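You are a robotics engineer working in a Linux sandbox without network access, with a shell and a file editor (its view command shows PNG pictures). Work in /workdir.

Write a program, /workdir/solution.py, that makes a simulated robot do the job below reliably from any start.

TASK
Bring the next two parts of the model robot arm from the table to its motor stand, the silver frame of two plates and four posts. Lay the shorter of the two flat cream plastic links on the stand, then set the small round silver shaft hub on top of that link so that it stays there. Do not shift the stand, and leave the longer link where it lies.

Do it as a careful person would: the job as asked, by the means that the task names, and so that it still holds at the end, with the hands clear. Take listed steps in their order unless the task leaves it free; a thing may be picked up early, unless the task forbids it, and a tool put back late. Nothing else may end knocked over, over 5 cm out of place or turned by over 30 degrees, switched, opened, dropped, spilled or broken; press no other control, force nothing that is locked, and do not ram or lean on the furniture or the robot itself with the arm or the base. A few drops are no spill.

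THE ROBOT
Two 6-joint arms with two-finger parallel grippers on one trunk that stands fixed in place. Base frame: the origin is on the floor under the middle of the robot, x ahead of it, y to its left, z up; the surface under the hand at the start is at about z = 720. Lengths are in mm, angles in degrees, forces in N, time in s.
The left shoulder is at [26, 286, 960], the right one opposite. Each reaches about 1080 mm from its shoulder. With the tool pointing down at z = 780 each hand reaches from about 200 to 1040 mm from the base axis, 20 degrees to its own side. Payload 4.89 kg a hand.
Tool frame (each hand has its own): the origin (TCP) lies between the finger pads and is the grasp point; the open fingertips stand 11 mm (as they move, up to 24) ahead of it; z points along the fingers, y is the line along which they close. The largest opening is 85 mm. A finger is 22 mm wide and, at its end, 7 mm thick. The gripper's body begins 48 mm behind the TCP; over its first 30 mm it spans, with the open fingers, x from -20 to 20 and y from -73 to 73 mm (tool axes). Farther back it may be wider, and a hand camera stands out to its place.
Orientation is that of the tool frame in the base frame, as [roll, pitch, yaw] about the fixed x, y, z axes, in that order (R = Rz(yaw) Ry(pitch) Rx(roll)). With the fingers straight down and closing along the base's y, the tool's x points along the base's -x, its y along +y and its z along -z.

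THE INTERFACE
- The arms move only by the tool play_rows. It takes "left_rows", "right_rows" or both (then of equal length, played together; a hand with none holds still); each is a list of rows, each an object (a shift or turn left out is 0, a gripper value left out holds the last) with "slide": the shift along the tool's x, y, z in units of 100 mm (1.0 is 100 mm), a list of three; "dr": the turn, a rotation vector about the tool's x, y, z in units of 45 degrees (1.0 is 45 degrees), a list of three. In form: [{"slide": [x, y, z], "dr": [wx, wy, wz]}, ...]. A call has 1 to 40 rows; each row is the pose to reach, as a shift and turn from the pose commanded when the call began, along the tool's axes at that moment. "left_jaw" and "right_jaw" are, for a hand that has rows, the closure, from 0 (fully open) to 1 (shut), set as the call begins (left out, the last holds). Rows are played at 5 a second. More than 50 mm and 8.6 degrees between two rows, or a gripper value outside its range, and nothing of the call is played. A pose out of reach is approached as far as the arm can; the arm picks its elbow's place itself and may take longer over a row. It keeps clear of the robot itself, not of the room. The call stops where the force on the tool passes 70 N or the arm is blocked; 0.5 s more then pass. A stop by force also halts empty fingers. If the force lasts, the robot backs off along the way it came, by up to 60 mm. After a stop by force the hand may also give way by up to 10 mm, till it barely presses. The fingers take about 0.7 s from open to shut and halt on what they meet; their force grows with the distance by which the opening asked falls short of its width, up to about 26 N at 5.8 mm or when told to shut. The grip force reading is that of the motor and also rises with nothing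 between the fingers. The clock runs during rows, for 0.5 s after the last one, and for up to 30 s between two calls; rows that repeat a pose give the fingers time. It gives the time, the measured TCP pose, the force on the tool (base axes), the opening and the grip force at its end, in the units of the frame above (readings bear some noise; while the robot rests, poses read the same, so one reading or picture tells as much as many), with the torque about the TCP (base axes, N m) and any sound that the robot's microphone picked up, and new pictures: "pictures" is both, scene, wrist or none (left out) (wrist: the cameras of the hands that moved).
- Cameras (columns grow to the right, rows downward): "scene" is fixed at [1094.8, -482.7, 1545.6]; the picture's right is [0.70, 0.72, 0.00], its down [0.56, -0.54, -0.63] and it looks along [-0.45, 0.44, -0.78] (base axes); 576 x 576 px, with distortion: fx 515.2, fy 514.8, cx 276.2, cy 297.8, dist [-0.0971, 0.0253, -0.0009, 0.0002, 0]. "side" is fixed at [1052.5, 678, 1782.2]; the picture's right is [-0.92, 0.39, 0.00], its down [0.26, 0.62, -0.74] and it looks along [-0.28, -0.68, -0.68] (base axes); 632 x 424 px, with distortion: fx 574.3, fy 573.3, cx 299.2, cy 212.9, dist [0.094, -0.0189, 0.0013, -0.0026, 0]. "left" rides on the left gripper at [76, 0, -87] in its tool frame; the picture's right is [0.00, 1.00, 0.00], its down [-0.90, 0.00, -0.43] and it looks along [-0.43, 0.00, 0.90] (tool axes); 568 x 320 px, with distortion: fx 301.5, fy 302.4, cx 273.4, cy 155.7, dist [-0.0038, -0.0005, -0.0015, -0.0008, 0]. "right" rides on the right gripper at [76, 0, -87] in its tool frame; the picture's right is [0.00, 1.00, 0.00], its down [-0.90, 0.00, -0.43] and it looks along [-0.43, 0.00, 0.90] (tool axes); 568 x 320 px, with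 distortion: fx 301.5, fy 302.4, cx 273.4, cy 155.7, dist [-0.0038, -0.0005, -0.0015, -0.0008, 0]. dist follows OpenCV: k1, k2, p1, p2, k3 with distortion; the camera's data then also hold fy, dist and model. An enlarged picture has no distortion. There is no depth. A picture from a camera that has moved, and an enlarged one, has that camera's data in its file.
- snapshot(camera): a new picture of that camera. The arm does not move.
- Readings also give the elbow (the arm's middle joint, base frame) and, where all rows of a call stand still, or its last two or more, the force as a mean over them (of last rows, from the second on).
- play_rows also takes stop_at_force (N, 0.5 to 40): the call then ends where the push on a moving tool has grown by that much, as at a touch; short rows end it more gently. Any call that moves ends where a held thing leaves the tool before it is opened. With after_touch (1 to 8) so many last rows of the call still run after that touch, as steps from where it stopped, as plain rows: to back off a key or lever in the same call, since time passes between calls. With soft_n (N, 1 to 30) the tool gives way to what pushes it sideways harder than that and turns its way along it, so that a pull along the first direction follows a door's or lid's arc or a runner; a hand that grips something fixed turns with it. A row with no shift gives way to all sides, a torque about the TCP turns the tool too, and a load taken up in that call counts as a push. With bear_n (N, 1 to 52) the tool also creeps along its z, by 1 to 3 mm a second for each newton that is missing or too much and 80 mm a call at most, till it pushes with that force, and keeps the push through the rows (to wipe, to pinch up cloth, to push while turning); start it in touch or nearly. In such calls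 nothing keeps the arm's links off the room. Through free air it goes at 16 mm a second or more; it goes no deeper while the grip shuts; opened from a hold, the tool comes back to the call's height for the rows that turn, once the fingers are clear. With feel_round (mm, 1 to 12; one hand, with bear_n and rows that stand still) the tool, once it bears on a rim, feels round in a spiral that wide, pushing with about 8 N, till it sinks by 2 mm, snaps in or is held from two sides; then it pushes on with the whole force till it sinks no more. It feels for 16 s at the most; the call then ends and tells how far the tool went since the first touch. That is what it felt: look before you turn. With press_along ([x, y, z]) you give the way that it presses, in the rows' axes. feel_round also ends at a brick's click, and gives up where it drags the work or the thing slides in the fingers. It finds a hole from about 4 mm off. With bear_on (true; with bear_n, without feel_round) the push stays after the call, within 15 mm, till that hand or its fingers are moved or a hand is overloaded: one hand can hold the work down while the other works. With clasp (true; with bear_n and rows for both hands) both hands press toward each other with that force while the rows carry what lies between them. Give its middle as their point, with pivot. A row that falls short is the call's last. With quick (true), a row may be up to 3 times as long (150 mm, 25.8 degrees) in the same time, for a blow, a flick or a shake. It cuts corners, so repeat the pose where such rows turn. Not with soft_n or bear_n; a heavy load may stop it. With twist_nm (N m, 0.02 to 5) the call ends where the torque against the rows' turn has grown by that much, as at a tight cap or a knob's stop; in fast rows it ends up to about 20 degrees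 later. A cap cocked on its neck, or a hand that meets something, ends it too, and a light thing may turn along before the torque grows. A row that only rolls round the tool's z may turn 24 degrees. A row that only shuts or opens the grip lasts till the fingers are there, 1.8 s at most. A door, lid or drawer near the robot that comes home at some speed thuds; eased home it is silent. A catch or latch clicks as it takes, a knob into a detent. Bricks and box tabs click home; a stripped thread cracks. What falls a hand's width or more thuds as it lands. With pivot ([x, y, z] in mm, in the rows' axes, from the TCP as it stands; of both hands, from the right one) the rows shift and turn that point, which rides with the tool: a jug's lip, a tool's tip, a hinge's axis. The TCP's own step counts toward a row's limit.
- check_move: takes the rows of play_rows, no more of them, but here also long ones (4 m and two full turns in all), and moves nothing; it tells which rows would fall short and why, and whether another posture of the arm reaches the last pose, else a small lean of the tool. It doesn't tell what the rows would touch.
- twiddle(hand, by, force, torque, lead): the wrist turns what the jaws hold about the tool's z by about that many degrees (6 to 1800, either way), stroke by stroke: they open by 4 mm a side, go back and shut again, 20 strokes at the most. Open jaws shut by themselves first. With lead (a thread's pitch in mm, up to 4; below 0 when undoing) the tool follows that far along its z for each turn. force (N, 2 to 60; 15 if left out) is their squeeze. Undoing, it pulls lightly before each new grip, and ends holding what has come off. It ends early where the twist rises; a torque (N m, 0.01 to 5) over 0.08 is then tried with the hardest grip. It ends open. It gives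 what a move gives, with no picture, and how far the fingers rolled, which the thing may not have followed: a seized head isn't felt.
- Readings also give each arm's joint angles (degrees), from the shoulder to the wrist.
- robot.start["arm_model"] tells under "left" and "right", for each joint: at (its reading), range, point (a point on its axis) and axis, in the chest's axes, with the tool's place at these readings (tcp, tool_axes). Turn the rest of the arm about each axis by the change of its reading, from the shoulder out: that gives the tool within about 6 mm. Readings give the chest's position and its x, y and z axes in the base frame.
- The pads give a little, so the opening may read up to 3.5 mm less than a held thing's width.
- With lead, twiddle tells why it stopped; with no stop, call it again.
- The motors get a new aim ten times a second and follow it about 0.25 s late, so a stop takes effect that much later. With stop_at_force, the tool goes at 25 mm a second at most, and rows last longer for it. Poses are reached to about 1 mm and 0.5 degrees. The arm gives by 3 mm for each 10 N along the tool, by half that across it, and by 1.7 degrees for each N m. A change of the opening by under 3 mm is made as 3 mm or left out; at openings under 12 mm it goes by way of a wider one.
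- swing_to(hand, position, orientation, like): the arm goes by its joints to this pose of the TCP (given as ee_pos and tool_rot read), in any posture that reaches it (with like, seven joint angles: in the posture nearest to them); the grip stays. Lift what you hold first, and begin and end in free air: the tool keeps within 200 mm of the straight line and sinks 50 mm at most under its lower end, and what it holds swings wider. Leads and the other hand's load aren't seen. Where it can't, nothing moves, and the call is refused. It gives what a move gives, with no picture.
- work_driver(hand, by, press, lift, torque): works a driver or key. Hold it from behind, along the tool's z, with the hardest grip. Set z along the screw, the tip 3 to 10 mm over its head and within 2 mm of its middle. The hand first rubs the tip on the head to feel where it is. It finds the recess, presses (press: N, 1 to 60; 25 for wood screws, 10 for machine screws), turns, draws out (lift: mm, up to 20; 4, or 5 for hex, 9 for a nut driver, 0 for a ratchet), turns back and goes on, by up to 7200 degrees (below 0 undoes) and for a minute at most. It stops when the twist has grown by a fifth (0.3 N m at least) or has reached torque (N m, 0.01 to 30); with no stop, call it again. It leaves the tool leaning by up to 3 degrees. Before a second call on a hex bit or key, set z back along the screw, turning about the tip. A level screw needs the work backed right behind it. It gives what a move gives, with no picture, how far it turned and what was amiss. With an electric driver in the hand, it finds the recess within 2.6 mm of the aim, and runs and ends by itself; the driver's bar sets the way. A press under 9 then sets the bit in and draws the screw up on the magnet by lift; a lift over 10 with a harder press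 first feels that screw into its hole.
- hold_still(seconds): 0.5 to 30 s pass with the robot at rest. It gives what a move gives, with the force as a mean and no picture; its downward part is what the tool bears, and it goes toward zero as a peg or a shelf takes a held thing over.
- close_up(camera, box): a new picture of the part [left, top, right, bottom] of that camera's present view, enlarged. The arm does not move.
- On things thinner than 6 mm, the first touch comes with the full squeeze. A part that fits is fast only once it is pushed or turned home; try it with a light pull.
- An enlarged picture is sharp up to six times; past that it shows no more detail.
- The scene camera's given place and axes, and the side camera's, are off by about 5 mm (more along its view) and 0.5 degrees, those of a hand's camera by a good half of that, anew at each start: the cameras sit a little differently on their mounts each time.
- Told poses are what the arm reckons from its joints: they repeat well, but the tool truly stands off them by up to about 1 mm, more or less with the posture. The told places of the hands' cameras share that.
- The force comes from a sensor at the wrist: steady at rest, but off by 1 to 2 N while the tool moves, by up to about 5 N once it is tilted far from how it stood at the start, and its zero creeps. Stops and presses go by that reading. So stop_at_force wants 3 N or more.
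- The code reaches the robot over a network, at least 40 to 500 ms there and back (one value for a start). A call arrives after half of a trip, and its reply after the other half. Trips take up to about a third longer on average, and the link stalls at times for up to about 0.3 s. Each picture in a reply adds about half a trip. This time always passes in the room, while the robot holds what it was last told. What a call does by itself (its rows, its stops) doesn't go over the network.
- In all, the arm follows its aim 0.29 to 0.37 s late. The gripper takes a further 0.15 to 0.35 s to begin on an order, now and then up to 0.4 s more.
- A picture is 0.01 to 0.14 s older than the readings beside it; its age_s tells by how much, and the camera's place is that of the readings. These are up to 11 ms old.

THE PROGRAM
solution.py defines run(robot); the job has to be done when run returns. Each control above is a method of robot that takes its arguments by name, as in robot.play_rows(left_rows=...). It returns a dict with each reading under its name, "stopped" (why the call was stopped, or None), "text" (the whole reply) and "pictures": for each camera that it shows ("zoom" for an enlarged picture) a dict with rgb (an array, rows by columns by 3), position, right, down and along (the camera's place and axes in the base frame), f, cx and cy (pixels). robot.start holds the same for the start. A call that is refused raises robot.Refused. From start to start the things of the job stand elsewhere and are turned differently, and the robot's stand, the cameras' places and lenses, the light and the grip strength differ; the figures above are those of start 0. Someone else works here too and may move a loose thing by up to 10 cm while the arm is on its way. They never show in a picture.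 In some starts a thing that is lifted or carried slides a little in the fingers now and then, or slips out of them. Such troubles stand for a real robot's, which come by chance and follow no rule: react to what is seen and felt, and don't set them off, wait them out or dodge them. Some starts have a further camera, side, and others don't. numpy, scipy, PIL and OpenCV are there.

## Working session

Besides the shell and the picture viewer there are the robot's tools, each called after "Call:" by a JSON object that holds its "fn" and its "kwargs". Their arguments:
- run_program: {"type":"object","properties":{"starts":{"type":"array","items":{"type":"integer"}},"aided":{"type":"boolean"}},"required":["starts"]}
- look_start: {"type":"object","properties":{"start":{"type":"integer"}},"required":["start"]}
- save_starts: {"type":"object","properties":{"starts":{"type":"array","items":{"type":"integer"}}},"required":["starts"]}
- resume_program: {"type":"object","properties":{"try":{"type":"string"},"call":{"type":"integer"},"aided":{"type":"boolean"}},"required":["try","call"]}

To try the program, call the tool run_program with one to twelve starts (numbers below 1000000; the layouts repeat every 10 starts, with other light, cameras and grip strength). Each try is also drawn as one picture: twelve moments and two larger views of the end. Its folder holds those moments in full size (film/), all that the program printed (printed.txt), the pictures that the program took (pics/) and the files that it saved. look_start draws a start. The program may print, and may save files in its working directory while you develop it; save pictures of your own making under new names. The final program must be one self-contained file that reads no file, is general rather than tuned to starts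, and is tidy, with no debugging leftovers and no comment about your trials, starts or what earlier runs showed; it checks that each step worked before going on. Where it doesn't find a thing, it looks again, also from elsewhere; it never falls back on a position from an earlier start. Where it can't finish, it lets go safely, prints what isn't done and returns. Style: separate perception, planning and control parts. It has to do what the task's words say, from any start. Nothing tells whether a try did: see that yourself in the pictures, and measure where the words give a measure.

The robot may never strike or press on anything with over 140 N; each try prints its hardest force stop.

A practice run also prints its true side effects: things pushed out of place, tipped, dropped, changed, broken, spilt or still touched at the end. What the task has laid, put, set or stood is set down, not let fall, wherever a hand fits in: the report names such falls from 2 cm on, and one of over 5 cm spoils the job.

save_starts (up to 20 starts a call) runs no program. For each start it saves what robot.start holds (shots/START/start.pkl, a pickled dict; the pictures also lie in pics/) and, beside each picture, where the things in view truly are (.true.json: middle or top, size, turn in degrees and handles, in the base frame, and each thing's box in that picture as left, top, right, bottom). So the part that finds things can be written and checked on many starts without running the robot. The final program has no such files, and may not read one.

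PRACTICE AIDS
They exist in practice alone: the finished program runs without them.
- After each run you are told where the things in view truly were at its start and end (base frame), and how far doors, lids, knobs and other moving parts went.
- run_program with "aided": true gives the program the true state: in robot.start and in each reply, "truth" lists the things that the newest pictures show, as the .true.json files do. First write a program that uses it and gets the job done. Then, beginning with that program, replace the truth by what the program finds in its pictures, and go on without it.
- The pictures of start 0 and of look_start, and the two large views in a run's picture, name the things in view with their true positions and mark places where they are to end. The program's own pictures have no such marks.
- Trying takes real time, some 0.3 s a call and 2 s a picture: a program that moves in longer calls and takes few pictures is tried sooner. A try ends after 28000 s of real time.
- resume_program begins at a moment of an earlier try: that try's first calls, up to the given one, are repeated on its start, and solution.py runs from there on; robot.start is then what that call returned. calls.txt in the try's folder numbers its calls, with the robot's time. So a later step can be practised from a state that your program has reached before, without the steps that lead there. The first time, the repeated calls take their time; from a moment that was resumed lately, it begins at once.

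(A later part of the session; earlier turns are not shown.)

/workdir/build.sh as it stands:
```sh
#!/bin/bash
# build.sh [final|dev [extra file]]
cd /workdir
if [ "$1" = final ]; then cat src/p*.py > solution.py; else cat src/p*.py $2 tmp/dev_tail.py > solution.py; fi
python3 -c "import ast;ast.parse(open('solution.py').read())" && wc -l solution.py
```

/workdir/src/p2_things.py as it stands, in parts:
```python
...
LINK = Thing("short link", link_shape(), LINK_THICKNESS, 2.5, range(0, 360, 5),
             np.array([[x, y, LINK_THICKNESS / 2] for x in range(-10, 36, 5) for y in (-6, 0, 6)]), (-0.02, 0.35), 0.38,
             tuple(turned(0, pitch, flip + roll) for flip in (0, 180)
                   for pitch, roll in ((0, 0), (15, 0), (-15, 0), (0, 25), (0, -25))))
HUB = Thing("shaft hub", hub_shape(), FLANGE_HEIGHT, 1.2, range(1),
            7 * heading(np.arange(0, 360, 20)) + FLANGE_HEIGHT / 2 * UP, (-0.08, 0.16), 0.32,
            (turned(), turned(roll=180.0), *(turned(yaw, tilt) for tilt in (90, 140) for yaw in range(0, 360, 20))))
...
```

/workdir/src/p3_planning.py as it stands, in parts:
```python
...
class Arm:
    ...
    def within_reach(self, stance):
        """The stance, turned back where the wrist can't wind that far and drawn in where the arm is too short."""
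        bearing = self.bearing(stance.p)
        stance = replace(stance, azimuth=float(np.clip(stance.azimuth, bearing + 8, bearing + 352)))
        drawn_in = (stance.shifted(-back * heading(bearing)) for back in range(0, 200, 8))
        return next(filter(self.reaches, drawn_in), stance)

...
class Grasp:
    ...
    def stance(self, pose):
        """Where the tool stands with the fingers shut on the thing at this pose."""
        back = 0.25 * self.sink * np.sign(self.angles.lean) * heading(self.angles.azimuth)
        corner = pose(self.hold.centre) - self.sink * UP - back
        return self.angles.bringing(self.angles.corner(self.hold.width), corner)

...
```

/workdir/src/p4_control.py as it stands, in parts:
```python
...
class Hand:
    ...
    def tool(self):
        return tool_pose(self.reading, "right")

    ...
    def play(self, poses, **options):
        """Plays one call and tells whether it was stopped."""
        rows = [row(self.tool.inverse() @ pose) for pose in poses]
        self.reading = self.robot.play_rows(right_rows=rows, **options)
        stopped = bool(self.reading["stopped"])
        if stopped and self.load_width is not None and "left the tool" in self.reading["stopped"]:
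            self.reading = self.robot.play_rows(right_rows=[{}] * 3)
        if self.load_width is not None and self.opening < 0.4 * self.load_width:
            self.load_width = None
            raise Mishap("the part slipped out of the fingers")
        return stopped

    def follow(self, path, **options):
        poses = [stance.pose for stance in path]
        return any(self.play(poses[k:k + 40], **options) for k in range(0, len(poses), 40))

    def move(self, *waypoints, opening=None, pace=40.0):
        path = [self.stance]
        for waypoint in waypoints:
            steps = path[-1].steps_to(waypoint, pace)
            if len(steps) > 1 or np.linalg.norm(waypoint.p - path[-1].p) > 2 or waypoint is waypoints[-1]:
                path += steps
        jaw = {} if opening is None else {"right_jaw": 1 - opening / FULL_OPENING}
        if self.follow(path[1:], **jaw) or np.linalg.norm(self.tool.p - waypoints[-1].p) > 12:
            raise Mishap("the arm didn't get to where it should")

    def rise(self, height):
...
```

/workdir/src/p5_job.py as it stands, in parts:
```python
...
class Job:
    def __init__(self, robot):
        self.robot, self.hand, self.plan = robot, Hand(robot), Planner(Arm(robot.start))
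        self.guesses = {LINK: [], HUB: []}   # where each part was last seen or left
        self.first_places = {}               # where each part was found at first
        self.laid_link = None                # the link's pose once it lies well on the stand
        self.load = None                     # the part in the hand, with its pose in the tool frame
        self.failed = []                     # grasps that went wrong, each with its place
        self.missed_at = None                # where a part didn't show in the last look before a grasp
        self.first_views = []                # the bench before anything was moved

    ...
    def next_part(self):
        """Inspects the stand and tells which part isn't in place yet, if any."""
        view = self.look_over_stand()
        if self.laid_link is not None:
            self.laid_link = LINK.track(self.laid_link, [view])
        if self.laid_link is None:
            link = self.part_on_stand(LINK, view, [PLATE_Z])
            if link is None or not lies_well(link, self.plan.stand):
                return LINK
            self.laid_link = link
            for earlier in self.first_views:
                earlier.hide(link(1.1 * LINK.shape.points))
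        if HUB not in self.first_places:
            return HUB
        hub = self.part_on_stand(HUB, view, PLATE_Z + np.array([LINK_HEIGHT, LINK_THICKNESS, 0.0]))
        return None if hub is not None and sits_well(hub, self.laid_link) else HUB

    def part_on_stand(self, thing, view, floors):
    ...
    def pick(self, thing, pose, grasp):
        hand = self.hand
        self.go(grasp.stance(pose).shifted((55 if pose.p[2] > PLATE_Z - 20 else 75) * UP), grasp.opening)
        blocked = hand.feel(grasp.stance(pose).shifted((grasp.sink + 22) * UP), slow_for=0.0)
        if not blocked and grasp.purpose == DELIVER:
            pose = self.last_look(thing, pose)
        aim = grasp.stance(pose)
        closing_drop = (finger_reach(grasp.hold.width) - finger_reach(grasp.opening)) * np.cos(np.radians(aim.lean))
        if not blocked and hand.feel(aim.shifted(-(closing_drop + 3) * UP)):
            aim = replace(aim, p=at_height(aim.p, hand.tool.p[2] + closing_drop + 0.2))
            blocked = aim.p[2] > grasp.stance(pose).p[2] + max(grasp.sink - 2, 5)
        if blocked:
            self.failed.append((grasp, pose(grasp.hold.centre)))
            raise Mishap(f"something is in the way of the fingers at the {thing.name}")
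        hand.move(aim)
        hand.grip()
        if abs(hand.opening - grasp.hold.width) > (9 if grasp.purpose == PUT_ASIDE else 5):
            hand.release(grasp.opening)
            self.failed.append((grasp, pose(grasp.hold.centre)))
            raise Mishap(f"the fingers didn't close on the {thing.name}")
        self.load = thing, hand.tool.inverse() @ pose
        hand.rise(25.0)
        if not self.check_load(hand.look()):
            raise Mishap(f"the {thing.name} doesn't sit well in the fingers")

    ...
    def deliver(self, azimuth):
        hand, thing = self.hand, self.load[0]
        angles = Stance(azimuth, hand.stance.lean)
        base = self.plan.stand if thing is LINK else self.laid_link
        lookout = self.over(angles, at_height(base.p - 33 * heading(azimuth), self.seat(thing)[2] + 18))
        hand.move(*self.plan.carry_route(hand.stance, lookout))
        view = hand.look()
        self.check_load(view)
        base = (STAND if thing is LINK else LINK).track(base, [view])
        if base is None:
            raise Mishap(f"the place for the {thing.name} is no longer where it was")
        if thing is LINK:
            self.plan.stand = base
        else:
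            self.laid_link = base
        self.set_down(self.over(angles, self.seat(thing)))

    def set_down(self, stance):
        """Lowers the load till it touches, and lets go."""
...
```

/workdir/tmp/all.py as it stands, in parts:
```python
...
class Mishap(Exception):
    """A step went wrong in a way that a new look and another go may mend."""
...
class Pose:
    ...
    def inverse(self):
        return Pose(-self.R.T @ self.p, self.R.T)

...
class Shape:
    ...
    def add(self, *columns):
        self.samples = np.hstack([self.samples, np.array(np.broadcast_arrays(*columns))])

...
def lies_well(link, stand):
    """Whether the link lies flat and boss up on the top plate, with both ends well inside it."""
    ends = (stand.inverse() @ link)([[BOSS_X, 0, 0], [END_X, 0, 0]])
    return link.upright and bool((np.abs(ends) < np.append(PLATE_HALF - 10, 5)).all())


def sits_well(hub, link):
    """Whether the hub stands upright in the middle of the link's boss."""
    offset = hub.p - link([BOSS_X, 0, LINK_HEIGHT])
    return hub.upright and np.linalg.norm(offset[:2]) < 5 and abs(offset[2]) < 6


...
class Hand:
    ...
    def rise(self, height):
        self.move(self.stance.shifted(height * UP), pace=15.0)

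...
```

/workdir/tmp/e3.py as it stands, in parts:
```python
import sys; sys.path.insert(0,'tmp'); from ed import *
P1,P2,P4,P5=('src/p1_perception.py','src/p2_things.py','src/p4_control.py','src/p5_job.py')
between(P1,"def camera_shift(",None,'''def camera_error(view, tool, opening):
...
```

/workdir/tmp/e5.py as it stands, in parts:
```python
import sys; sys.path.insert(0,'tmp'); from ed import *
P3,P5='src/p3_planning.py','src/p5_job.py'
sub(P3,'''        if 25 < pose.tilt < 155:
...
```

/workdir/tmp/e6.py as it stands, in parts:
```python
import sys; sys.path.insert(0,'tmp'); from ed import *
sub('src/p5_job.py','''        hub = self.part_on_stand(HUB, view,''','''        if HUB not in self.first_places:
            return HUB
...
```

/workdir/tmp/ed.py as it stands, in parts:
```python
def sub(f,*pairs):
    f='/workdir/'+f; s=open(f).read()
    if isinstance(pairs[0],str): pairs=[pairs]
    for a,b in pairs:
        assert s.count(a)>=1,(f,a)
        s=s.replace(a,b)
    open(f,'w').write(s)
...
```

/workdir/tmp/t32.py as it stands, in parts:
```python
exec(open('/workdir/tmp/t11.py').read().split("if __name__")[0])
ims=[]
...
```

```bash
cd /workdir && cat tmp/ed.py && cat > /tmp/e1.py <<'EOF'
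import sys; sys.path.insert(0,'/workdir/tmp')
from ed import *
sub('src/p3_planning.py','for back in range(0, 200, 8))','for back in range(0, 400, 8))')
sub('src/p4_control.py','''        poses = [stance.pose for stance in path]
        return any(self.play(poses[k:k + 40], **options) for k in range(0, len(poses), 40))
''','''        """Plays a path of any length and tells whether it was stopped."""
        for first in range(0, len(path), 40):
            poses = [stance.pose for stance in path[first:first + 40]]
            if self.play(poses, **options):
                return True
            if np.linalg.norm(self.tool.p - poses[-1].p) > 12:
                raise Mishap("the arm fell short of its goal")
        return False
''')
sub('src/p4_control.py','''        if self.follow(path[1:], **jaw) or np.linalg.norm(self.tool.p - waypoints[-1].p) > 12:
            raise Mishap("the arm didn't get to where it should")
''','''        if self.follow(path[1:], **jaw):
            raise Mishap("the arm was stopped on its way")
''')
sub('src/p4_control.py','''        self.reading = self.robot.play_rows(right_rows=rows, **options)
        stopped''','''        try:
            self.reading = self.robot.play_rows(right_rows=rows, **options)
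        except self.robot.Refused as refusal:
            raise Mishap(f"a move was refused ({refusal})") from refusal
        stopped''')
EOF
python3 /tmp/e1.py; cat src/p1_perception.py
```

```text
def sub(f,*pairs):
    f='/workdir/'+f; s=open(f).read()
    if isinstance(pairs[0],str): pairs=[pairs]
    for a,b in pairs:
        assert s.count(a)>=1,(f,a)
        s=s.replace(a,b)
    open(f,'w').write(s)
def between(f,a,b,new):
    f='/workdir/'+f; s=open(f).read(); i=s.index(a); j=s.index(b,i) if b else len(s)
    open(f,'w').write(s[:i]+new+s[j:])
# ---------------------------------------------------------------- perception: pictures

class View:
    """One picture with its camera. The hand's own fingers are masked out."""

    def __init__(self, picture, tool=None, opening=85.0):
        self.rgb = np.asarray(picture["rgb"], np.float32)
        self.position = np.asarray(picture["position"], float)
        self.axes = np.array([picture["right"], picture["down"], picture["along"]], float).T
        self.focal = np.array([picture["f"], picture.get("fy", picture["f"])], float)
        self.centre = np.array([picture["cx"], picture["cy"]], float)
        self.distortion = picture.get("dist")
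        self.clear = np.ones(self.rgb.shape[:2], np.uint8)
        self._fields = {}
        if tool is not None:
            for box in finger_boxes(opening):
                self.hide(tool(box))

    def hide(self, corners):
        self.clear = self.clear.copy()
        hull = cv2.convexHull(np.clip(self.project(corners), -3000, 3000).round().astype(np.int32))
        cv2.fillConvexPoly(self.clear, hull, 0)
        cv2.polylines(self.clear, [hull], True, 0, 5)

    def project(self, points):
        local = (points - self.position) @ self.axes
        xy = local[..., :2] / np.maximum(local[..., 2:], 1.0)
        if self.distortion is not None:
            k1, k2, p1, p2, _ = self.distortion
            x, y = xy[..., 0], xy[..., 1]
            r2 = np.minimum(x * x + y * y, 2.0)
            gain = 1 + r2 * (k1 + k2 * r2) + 2 * (p1 * y + p2 * x) * (r2 < 2.0)
            xy = np.stack([x * gain + p2 * r2, y * gain + p1 * r2], -1)
        return xy * self.focal + self.centre

    def pixels_per_mm(self, point):
        return self.focal[0] / max((point - self.position) @ self.axes[:, 2], 1.0)

    def sample(self, image, pixels):
        grid = pixels.reshape(-1, pixels.shape[-2], 2).astype(np.float32)
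        values = cv2.remap(image, grid, None, cv2.INTER_LINEAR)
        return values.reshape(pixels.shape[:-1] + image.shape[2:])

    def colours(self, points):
        return self.sample(self.rgb, self.project(points))

    def sees(self, points):
        return self.sample(self.clear, self.project(points)) > 0

    def field(self, blur):
        if blur not in self._fields:
            self._fields[blur] = edge_field(self.rgb, blur)
        return self._fields[blur]


def edge_field(rgb, blur):
    """Each pixel's edge direction as a doubled-angle vector; its length tends to 1 on a clear edge."""
    r, g, b = cv2.split(np.log(cv2.GaussianBlur(rgb, (0, 0), blur) + 30))
    cos2 = sin2 = 0
    for channel in ((r + g + b) / 3, r - g, (r + g) / 2 - b):
        gx, gy = cv2.Scharr(channel, -1, 1, 0) / 32, cv2.Scharr(channel, -1, 0, 1) / 32
        cos2, sin2 = cos2 + gx * gx - gy * gy, sin2 + 2 * gx * gy
    strength = np.sqrt(np.hypot(cos2, sin2)) + 1e-6
    knee = 0.035 / np.hypot(blur, 1.0)
    gain = 1 / (strength * (strength + knee))
    return np.dstack([cos2 * gain, sin2 * gain]).astype(np.float32)


def changes(before, after):
    """How surely (0 to 1) each pixel shows something new, against an earlier picture from about the same place."""
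    marks = at_height(after.position, TABLE_Z) + 100 * heading(np.arange(0, 360, 90))
    warp = cv2.getPerspectiveTransform(*(view.project(marks).astype(np.float32) for view in (before, after)))
    old, old_clear = (cv2.warpPerspective(image, warp, after.clear.shape[::-1]) for image in (before.rgb, before.clear))
    old, new = (np.log(cv2.GaussianBlur(rgb, (0, 0), 0.8) + 30) for rgb in (old, after.rgb))
    new -= np.median(new - old, axis=(0, 1))
    excess = np.maximum(new - cv2.dilate(old, None), cv2.erode(old, None) - new).max(2)
    near_edges = cv2.dilate(np.linalg.norm(after.field(1.0), axis=2), None, iterations=3) > 0.5
    return np.clip(excess / 0.1 - 0.3, 0, 1).astype(np.float32) * near_edges * cv2.erode(old_clear, None, iterations=2)


def edge_points(views, places, highest):
    """Points on the edges that views of one orientation show, each at the height where most views agree on it."""
    heights, found = np.arange(-8.0, highest + 8, 4.0), []
    for view in views:
        edges = view.sample(view.field(0.7), view.project(places)) * view.sees(places)[..., None]
        strong = np.linalg.norm(edges, axis=2) > 0.6
        if not strong.any():
            continue
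        shares = heights / (view.position[2] - TABLE_Z)
        rays = places[strong][:, None] + (view.position - places[strong])[:, None] * shares[:, None]
        total, count = np.zeros(rays.shape[:2]), 1.0
        for other in views:
            if 0 < level_distance(other.position, view.position) < 330:
                pixels = other.project(rays)
                clear = other.sample(other.clear, pixels)
                total += clear * np.einsum("nhk,nk->nh", other.sample(other.field(0.7), pixels), unit(edges[strong]))
                count = count + clear
        best = np.argmax(total / count, axis=1)
        sure = (np.max(total / count, axis=1) > 0.4) & (best > 0) & (best < len(heights) - 1)
        found.append(rays[sure, best[sure]])
    return np.vstack(found)


class Level:
    """A grid on the level plane at height z, to lay pictures flat on: columns run along x, rows along y."""

    def __init__(self, area, z, step):
        self.step = step
        xs, ys = np.meshgrid(*(np.arange(low, high, step) for low, high in zip(*area)))
        self.places = np.dstack([xs, ys, np.full_like(xs, z)]).astype(np.float32)

    def point(self, cell):
        return self.places[cell[1], cell[0]].astype(float)

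    def flatten(self, view, image):
        """An image of this view on the grid, and where the view sees the grid."""
        pixels = view.project(self.places)
        smooth = 0.5 * self.step * view.pixels_per_mm(at_height(view.position, self.places[0, 0, 2]))
        clear = cv2.erode(view.sample(view.clear, pixels), None, iterations=2)
        return view.sample(cv2.GaussianBlur(image, (0, 0), np.clip(smooth, 0.3, 10)), pixels), clear

    def edges(self, views):
        """The views' mean edge field, in which edges that lie off the plane fade, and how many see each cell."""
        total = count = 0
        for view in views:
            rgb, clear = self.flatten(view, view.rgb)
            total, count = total + edge_field(rgb, 0.8) * clear[..., None], count + clear
        return total / np.maximum(count, 1)[..., None], count


def around(point, reach):
    return point[:2] - reach, point[:2] + reach


def peaks(score, count, spacing, floor):
    """Cells (column, row) of the highest maxima that lie well apart."""
    score, found = score.copy(), []
    for _ in range(count):
        _, top, _, cell = cv2.minMaxLoc(score)
        if top < floor:
            break
        found.append(cell)
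        cv2.circle(score, cell, int(spacing), -1.0, -1)
    return found


# ---------------------------------------------------------------- perception: shapes

# Whether an edge shows when none, one or both of its two faces are turned to the camera.
RIDGE, LIMB, CREASE = (0, 1, 1), (0, 1, 0), (0, 0, 1)


class Shape:
    """Sample points on a thing's edges, each with its direction and the normals of its two faces."""

    def __init__(self, middle, size):
        self.middle, self.size = np.array(middle, float), size
        self.samples = np.zeros((5, 0, 3))

    @property
    def points(self):
        return self.samples[0]

    def add(self, *columns):
        self.samples = np.hstack([self.samples, np.array(np.broadcast_arrays(*columns))])

    def arc(self, centre, radius, face, count, span=(0, 360), shelter=0.0, kind=RIDGE):
        """The edge between a level face and a round wall; shelter (degrees) hides it from behind."""
        out = heading(span[0] + (span[1] - span[0]) * (np.arange(count) + 0.5) / count)
        wall = out * np.cos(np.radians(shelter)) + face * np.sin(np.radians(shelter))
        self.add(np.add(centre, radius * out), np.cross(UP, out), face, wall, kind)

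    def hole(self, centre, radius, face, count):
        self.arc(centre, radius, face, count, shelter=90.0)

    def line(self, start, end, face_a, face_b, count, kind=RIDGE):
        along = np.subtract(end, start)
        self.add(start + np.outer((np.arange(count) + 0.5) / count, along), unit(along), face_a, face_b, kind)

    def quarters(self, pose):
        """The shape's two ends and two sides as they show from above, as shapes of their own."""
        plan = (self.points @ pose.R.T @ turned(pose.yaw))[:, :2]
        x, y = ((plan - (plan.min(0) + plan.max(0)) / 2) / np.ptp(plan, axis=0)).T
        sectors = np.round(np.arctan2(y, x) / (np.pi / 2)).astype(int) % 4
        for sector in range(4):
            quarter = Shape(self.middle, self.size)
            quarter.samples = self.samples[:, sectors == sector]
            yield quarter

    def showing(self, eyes):
        """Which samples show from each of some places in the shape's frame."""
        points, _, faces_a, faces_b, kinds = self.samples
        facing = sum((eyes @ faces.T > np.sum(faces * points, 1)).astype(int) for faces in (faces_a, faces_b))
        return kinds[np.arange(len(points)), facing]

    def lowest(self, pose):
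        return float(pose(self.points)[:, 2].min())

    def resting(self, middle, axes, floor):
        """The pose with these axes that lies on the floor under the given middle."""
        pose = Pose(middle - axes @ self.middle, axes)
        return pose.shifted((floor - self.lowest(pose)) * UP)


def link_shape():
    shape = Shape([LINK_BALANCE_X, 0, LINK_THICKNESS], 50.0)
    flank = np.degrees(np.arccos((BIG_RADIUS - END_RADIUS) / (END_X - BOSS_X)))
    for z, face in ((LINK_THICKNESS, UP), (0.0, -UP)):
        big, small = np.array([BOSS_X, 0, z]), np.array([END_X, 0, z])
        shape.arc(big, BIG_RADIUS, face, 16, span=(flank, 360 - flank))
        shape.arc(small, END_RADIUS, face, 14, span=(-flank, flank))
        shape.hole(small, 2.8, face, 10)
        for out in heading(np.array([flank, -flank])):
            shape.line(big + BIG_RADIUS * out, small + END_RADIUS * out, face, out, 14)
    shape.arc([BOSS_X, 0, LINK_HEIGHT], BOSS_RADIUS, UP, 24, shelter=45.0)
    for z, face in ((LINK_HEIGHT, UP), (0.0, -UP)):
        shape.hole([BOSS_X, 0, z], 2.8, face, 10)
        for offset in (-10, 10):
            shape.hole([BOSS_X + offset, 0, z], 1.5, face, 4)
    return shape


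def hub_shape():
    shape = Shape([0, 0, HUB_HEIGHT / 2], FLANGE_RADIUS)
    shape.arc([0, 0, 0], FLANGE_RADIUS, -UP, 24)
    shape.arc([0, 0, FLANGE_HEIGHT], FLANGE_RADIUS, UP, 24)
    shape.arc([0, 0, HUB_HEIGHT], COLLAR_RADIUS, UP, 16, shelter=50.0)
    shape.arc([0, 0, FLANGE_HEIGHT], COLLAR_RADIUS, UP, 16, kind=CREASE)
    shape.hole([0, 0, HUB_HEIGHT], BORE_RADIUS, UP, 12)
    shape.hole([0, 0, 0], BORE_RADIUS, -UP, 12)
    for angle in np.arange(0.0, 360.0, 15.0):
        out, faces = heading(angle), heading(angle + np.array([-7.5, 7.5]))
        shape.line(FLANGE_RADIUS * out, FLANGE_RADIUS * out + FLANGE_HEIGHT * UP, *faces, 6, LIMB)
        shape.line(COLLAR_RADIUS * out + FLANGE_HEIGHT * UP, COLLAR_RADIUS * out + HUB_HEIGHT * UP, *faces, 3, LIMB)
    return shape


def stand_shape():
    shape = Shape([0, 0, 0], 90.0)
    signs = np.array([[1, 1], [-1, 1], [-1, -1], [1, -1]])
    corners = np.c_[signs * PLATE_HALF, np.zeros(4)]
    for start, end, count in zip(corners, np.roll(corners, -1, 0), (26, 14, 26, 14)):
        shape.line(start, end, UP, UP, count)
    for screw in np.c_[signs * SCREW_AT, np.zeros(4)]:
        shape.hole(screw, 4.3, UP, 12)
    return shape


def pads_shape(opening):
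    """The edges of the finger pads that the hand's camera sees, in the tool frame."""
    shape, tip = Shape([0, 0, 0], 20.0), finger_reach(opening) - 1.4
    for side in (-1, 1):
        rubber, inner, outer = side * (opening / 2 + np.array([0.0, 1.8, 7.3]))
        for start, end, count in (([10.5, inner, tip], [10.5, inner, tip - 36], 12),
                                  ([10.5, outer, tip], [10.5, outer, tip - 36], 12),
                                  ([10.5, inner, tip], [10.5, outer, tip], 6),
                                  ([10.5, inner, tip - 36], [10.5, outer, tip - 36], 6),
                                  ([7, rubber, tip], [-7, rubber, tip], 8),
                                  ([-10.5, rubber, tip - 4], [-10.5, rubber, tip - 25], 12)):
            shape.line(start, end, X, X, count)
    return shape


# ---------------------------------------------------------------- perception: fitting

def edge_matches(shape, origins, axes, views, blur_mm=0.3):
    """For each of many poses: the summed match (-1 to 1 each) of the shape's samples with picture edges,
    how many samples are seen, and how many would be if nothing hid them."""
    points, tangents = shape.samples[:2]
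    total = showing = seen = 1e-6
    for view in views:
        shows = shape.showing(np.einsum("ni,nij->nj", view.position - origins, axes))
        used = shows.any(0) | (np.arange(len(points)) == 0)
        placed = points[used] @ axes.transpose(0, 2, 1) + origins[:, None]
        pixels = view.project(placed)
        along = unit(view.project(placed + tangents[used] @ axes.transpose(0, 2, 1)) - pixels)
        blur = float(np.clip(np.round(2 * blur_mm * view.pixels_per_mm(origins[0])) / 2, 0.7, 8))
        field = view.sample(view.field(blur), pixels)
        match = (field[..., 0] * (along[..., 1] ** 2 - along[..., 0] ** 2)
                 - field[..., 1] * 2 * along[..., 0] * along[..., 1])
        weight = shows[:, used] * view.sample(view.clear, pixels)
        total, seen, showing = total + (match * weight).sum(1), seen + weight.sum(1), showing + shows.sum(1)
    return total, seen, showing


def mean_match(total, seen, showing):
    return total / np.maximum(seen, 0.4 * showing)


def support(shape, pose, views):
    """How well the shape's edges lie on picture edges, from -1 to 1."""
    return float(mean_match(*edge_matches(shape, pose.p[None], pose.R[None], views))[0])


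def weakest_support(shape, pose, views):
    """The support of the shape's worst quarter: look-alikes, such as the longer link, fail on one."""
    return min(support(quarter, pose, views) for quarter in shape.quarters(pose))


def evidence(shape, pose, views):
    """A score for telling poses apart: each edge that is found adds to it, each missing one takes from it."""
    total, seen, _ = edge_matches(shape, pose.p[None], pose.R[None], views)
    return float(total[0] - 0.3 * seen[0])


def stray_edges(shape, pose, view):
    """The mean strength of picture edges within the shape's outline where the shape has none."""
    pixels, plain = view.project(pose(shape.points)).round().astype(np.int32), np.zeros_like(view.clear)
    cv2.fillConvexPoly(plain, cv2.convexHull(pixels), 1)
    for pixel in pixels[shape.showing(pose.inverse()(view.position[None]))[0] > 0]:
        cv2.circle(plain, pixel.tolist(), round(1.8 * view.pixels_per_mm(pose.p)), 0, -1)
    return cv2.mean(np.linalg.norm(view.field(1.5), axis=2), plain * view.clear)[0]


def fit(shape, pose, views, shift, turn=0.0, rise=0.0, rock=0.0, rounds=12):
    """The best supported pose near the given one, by a narrowing random search.

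    shift and rise are the level and upright spreads of the search, turn and rock those of its turns
    about the vertical and about level axes.
    """
    random = np.random.default_rng(0)
    spread = np.array([shift, shift, rise, rock, rock, turn], float)
    count = 40 * np.count_nonzero(spread)
    mean, cloud, middle = np.zeros(6), np.diag(spread), pose(shape.middle)
    for k in range(rounds):
        steps = mean + random.standard_normal((count, len(cloud))) @ cloud
        steps[0] = mean
        axes = Rotation.from_rotvec(steps[:, 3:], degrees=True).as_matrix() @ pose.R
        origins = middle + steps[:, :3] - axes @ shape.middle
        blur_mm = min(shift / 3, shape.size / 12) if k < rounds // 3 else 0.3
        order = np.argsort(-mean_match(*edge_matches(shape, origins, axes, views, blur_mm)))
        elite = steps[order[:count // 8]]
        mean = elite[:len(elite) // 2].mean(0)
        cloud = np.vstack([(elite - mean) / np.sqrt(len(elite)), np.diag(spread) * 0.4 * 0.7 ** k])
    return Pose(origins[order[0]], axes[order[0]])


def outline_matches(shape, face_z, level, views, yaws, count):
    """Upright poses at which the edges of the shape's face at face_z match those on a level, best first."""
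    on_face = (np.abs(shape.points[:, 2] - face_z) < 0.01) & (shape.samples[2, :, 2] > 0.5)
    points, tangents = shape.points[on_face] / level.step, shape.samples[1, on_face]
    field, seen = level.edges(views)
    field *= (seen / (seen + 0.5))[..., None]
    rows, columns = seen.shape
    margin = int(np.abs(points).max() * 1.5) + 2
    cos2, sin2 = (np.pad(cv2.GaussianBlur(part, (0, 0), 0.6), margin) for part in cv2.split(field))
    best, best_yaw = np.full((rows, columns), -1.0, np.float32), np.zeros((rows, columns))
    for yaw in yaws:
        score = np.zeros((rows, columns), np.float32)
        cells = (points @ turned(yaw).T).round().astype(int) + margin
        for (u, v, _), (tx, ty, _) in zip(cells, tangents @ turned(yaw).T):
            window = np.s_[v:v + rows, u:u + columns]
            cv2.scaleAdd(cos2[window], (ty * ty - tx * tx) / len(cells), score, score)
            cv2.scaleAdd(sin2[window], -2 * tx * ty / len(cells), score, score)
        best_yaw[score > best] = yaw
        best = np.maximum(best, score)
    return [Pose(level.point(cell) - face_z * UP, turned(best_yaw[cell[::-1]]))
            for cell in peaks(best, count, 0.8 * shape.size / level.step, 0.05)]


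def changed_places(earlier, later, area, size, count):
    """Points at which two rounds of the same views agree that something of about this size has come or gone."""
    differences = [changes(before, after) for before, after in zip(earlier, later)]
    levels, scores = [Level(area, z, 4.0) for z in np.arange(TABLE_Z + 8, PLATE_Z + 30, 8)], []
    for level in levels:
        flat, clear = np.array([level.flatten(*pair) for pair in zip(later, differences)]).swapaxes(0, 1)
        agreed = ((flat * clear).sum(0) / np.maximum(clear.sum(0), 2)) ** 2
        scores.append(cv2.GaussianBlur(agreed, (0, 0), (3 + size / 4) / level.step))
    best = np.argmax(scores, axis=0)
    return [levels[best[cell[::-1]]].point(cell) for cell in peaks(np.max(scores, axis=0), count, 4 + size / 4, 0.03)]


def camera_error(view, tool, opening):
    """How the hand's camera sits off its told place, as the finger pads show: a shift and a turn in tool axes."""
    pads = pads_shape(opening)
    seen = fit(pads, tool, [view], 3.0, turn=0.5, rise=3.0, rounds=16)
    error = seen.inverse() @ tool
    return np.r_[error.p, Rotation.from_matrix(error.R).as_rotvec()] if support(pads, seen, [view]) > 0.45 else None
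```

```bash
cd /workdir && cat > /tmp/e2.py <<'EOF'
import sys; sys.path.insert(0,'/workdir/tmp')
from ed import *
sub('src/p5_job.py',
('''        self.laid_link = None                # the link's pose once it lies well on the stand
''','''        self.delivered = set()               # the parts that the hand has lowered to their seats
        self.laid_link = None                # the link's pose once it lies well on the stand
'''),
('''            if link is None or not lies_well(link, self.plan.stand):
''','''            if link is None or LINK not in self.delivered or not lies_well(link, self.plan.stand):
'''),
('''        return None if hub is not None and sits_well(hub, self.laid_link) else HUB
''','''        return None if hub is not None and HUB in self.delivered and sits_well(hub, self.laid_link) else HUB
'''),
('''        self.load = thing, hand.tool.inverse() @ pose
        hand.rise(25.0)
''','''        self.load = thing, hand.tool.inverse() @ pose
        self.delivered.discard(thing)
        hand.rise(25.0)
'''),
('''            self.laid_link = base
        self.set_down(''','''            self.laid_link = base
        self.delivered.add(thing)
        self.set_down('''))
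EOF
python3 /tmp/e2.py; ./build.sh dev
```

```text
1478 solution.py
```

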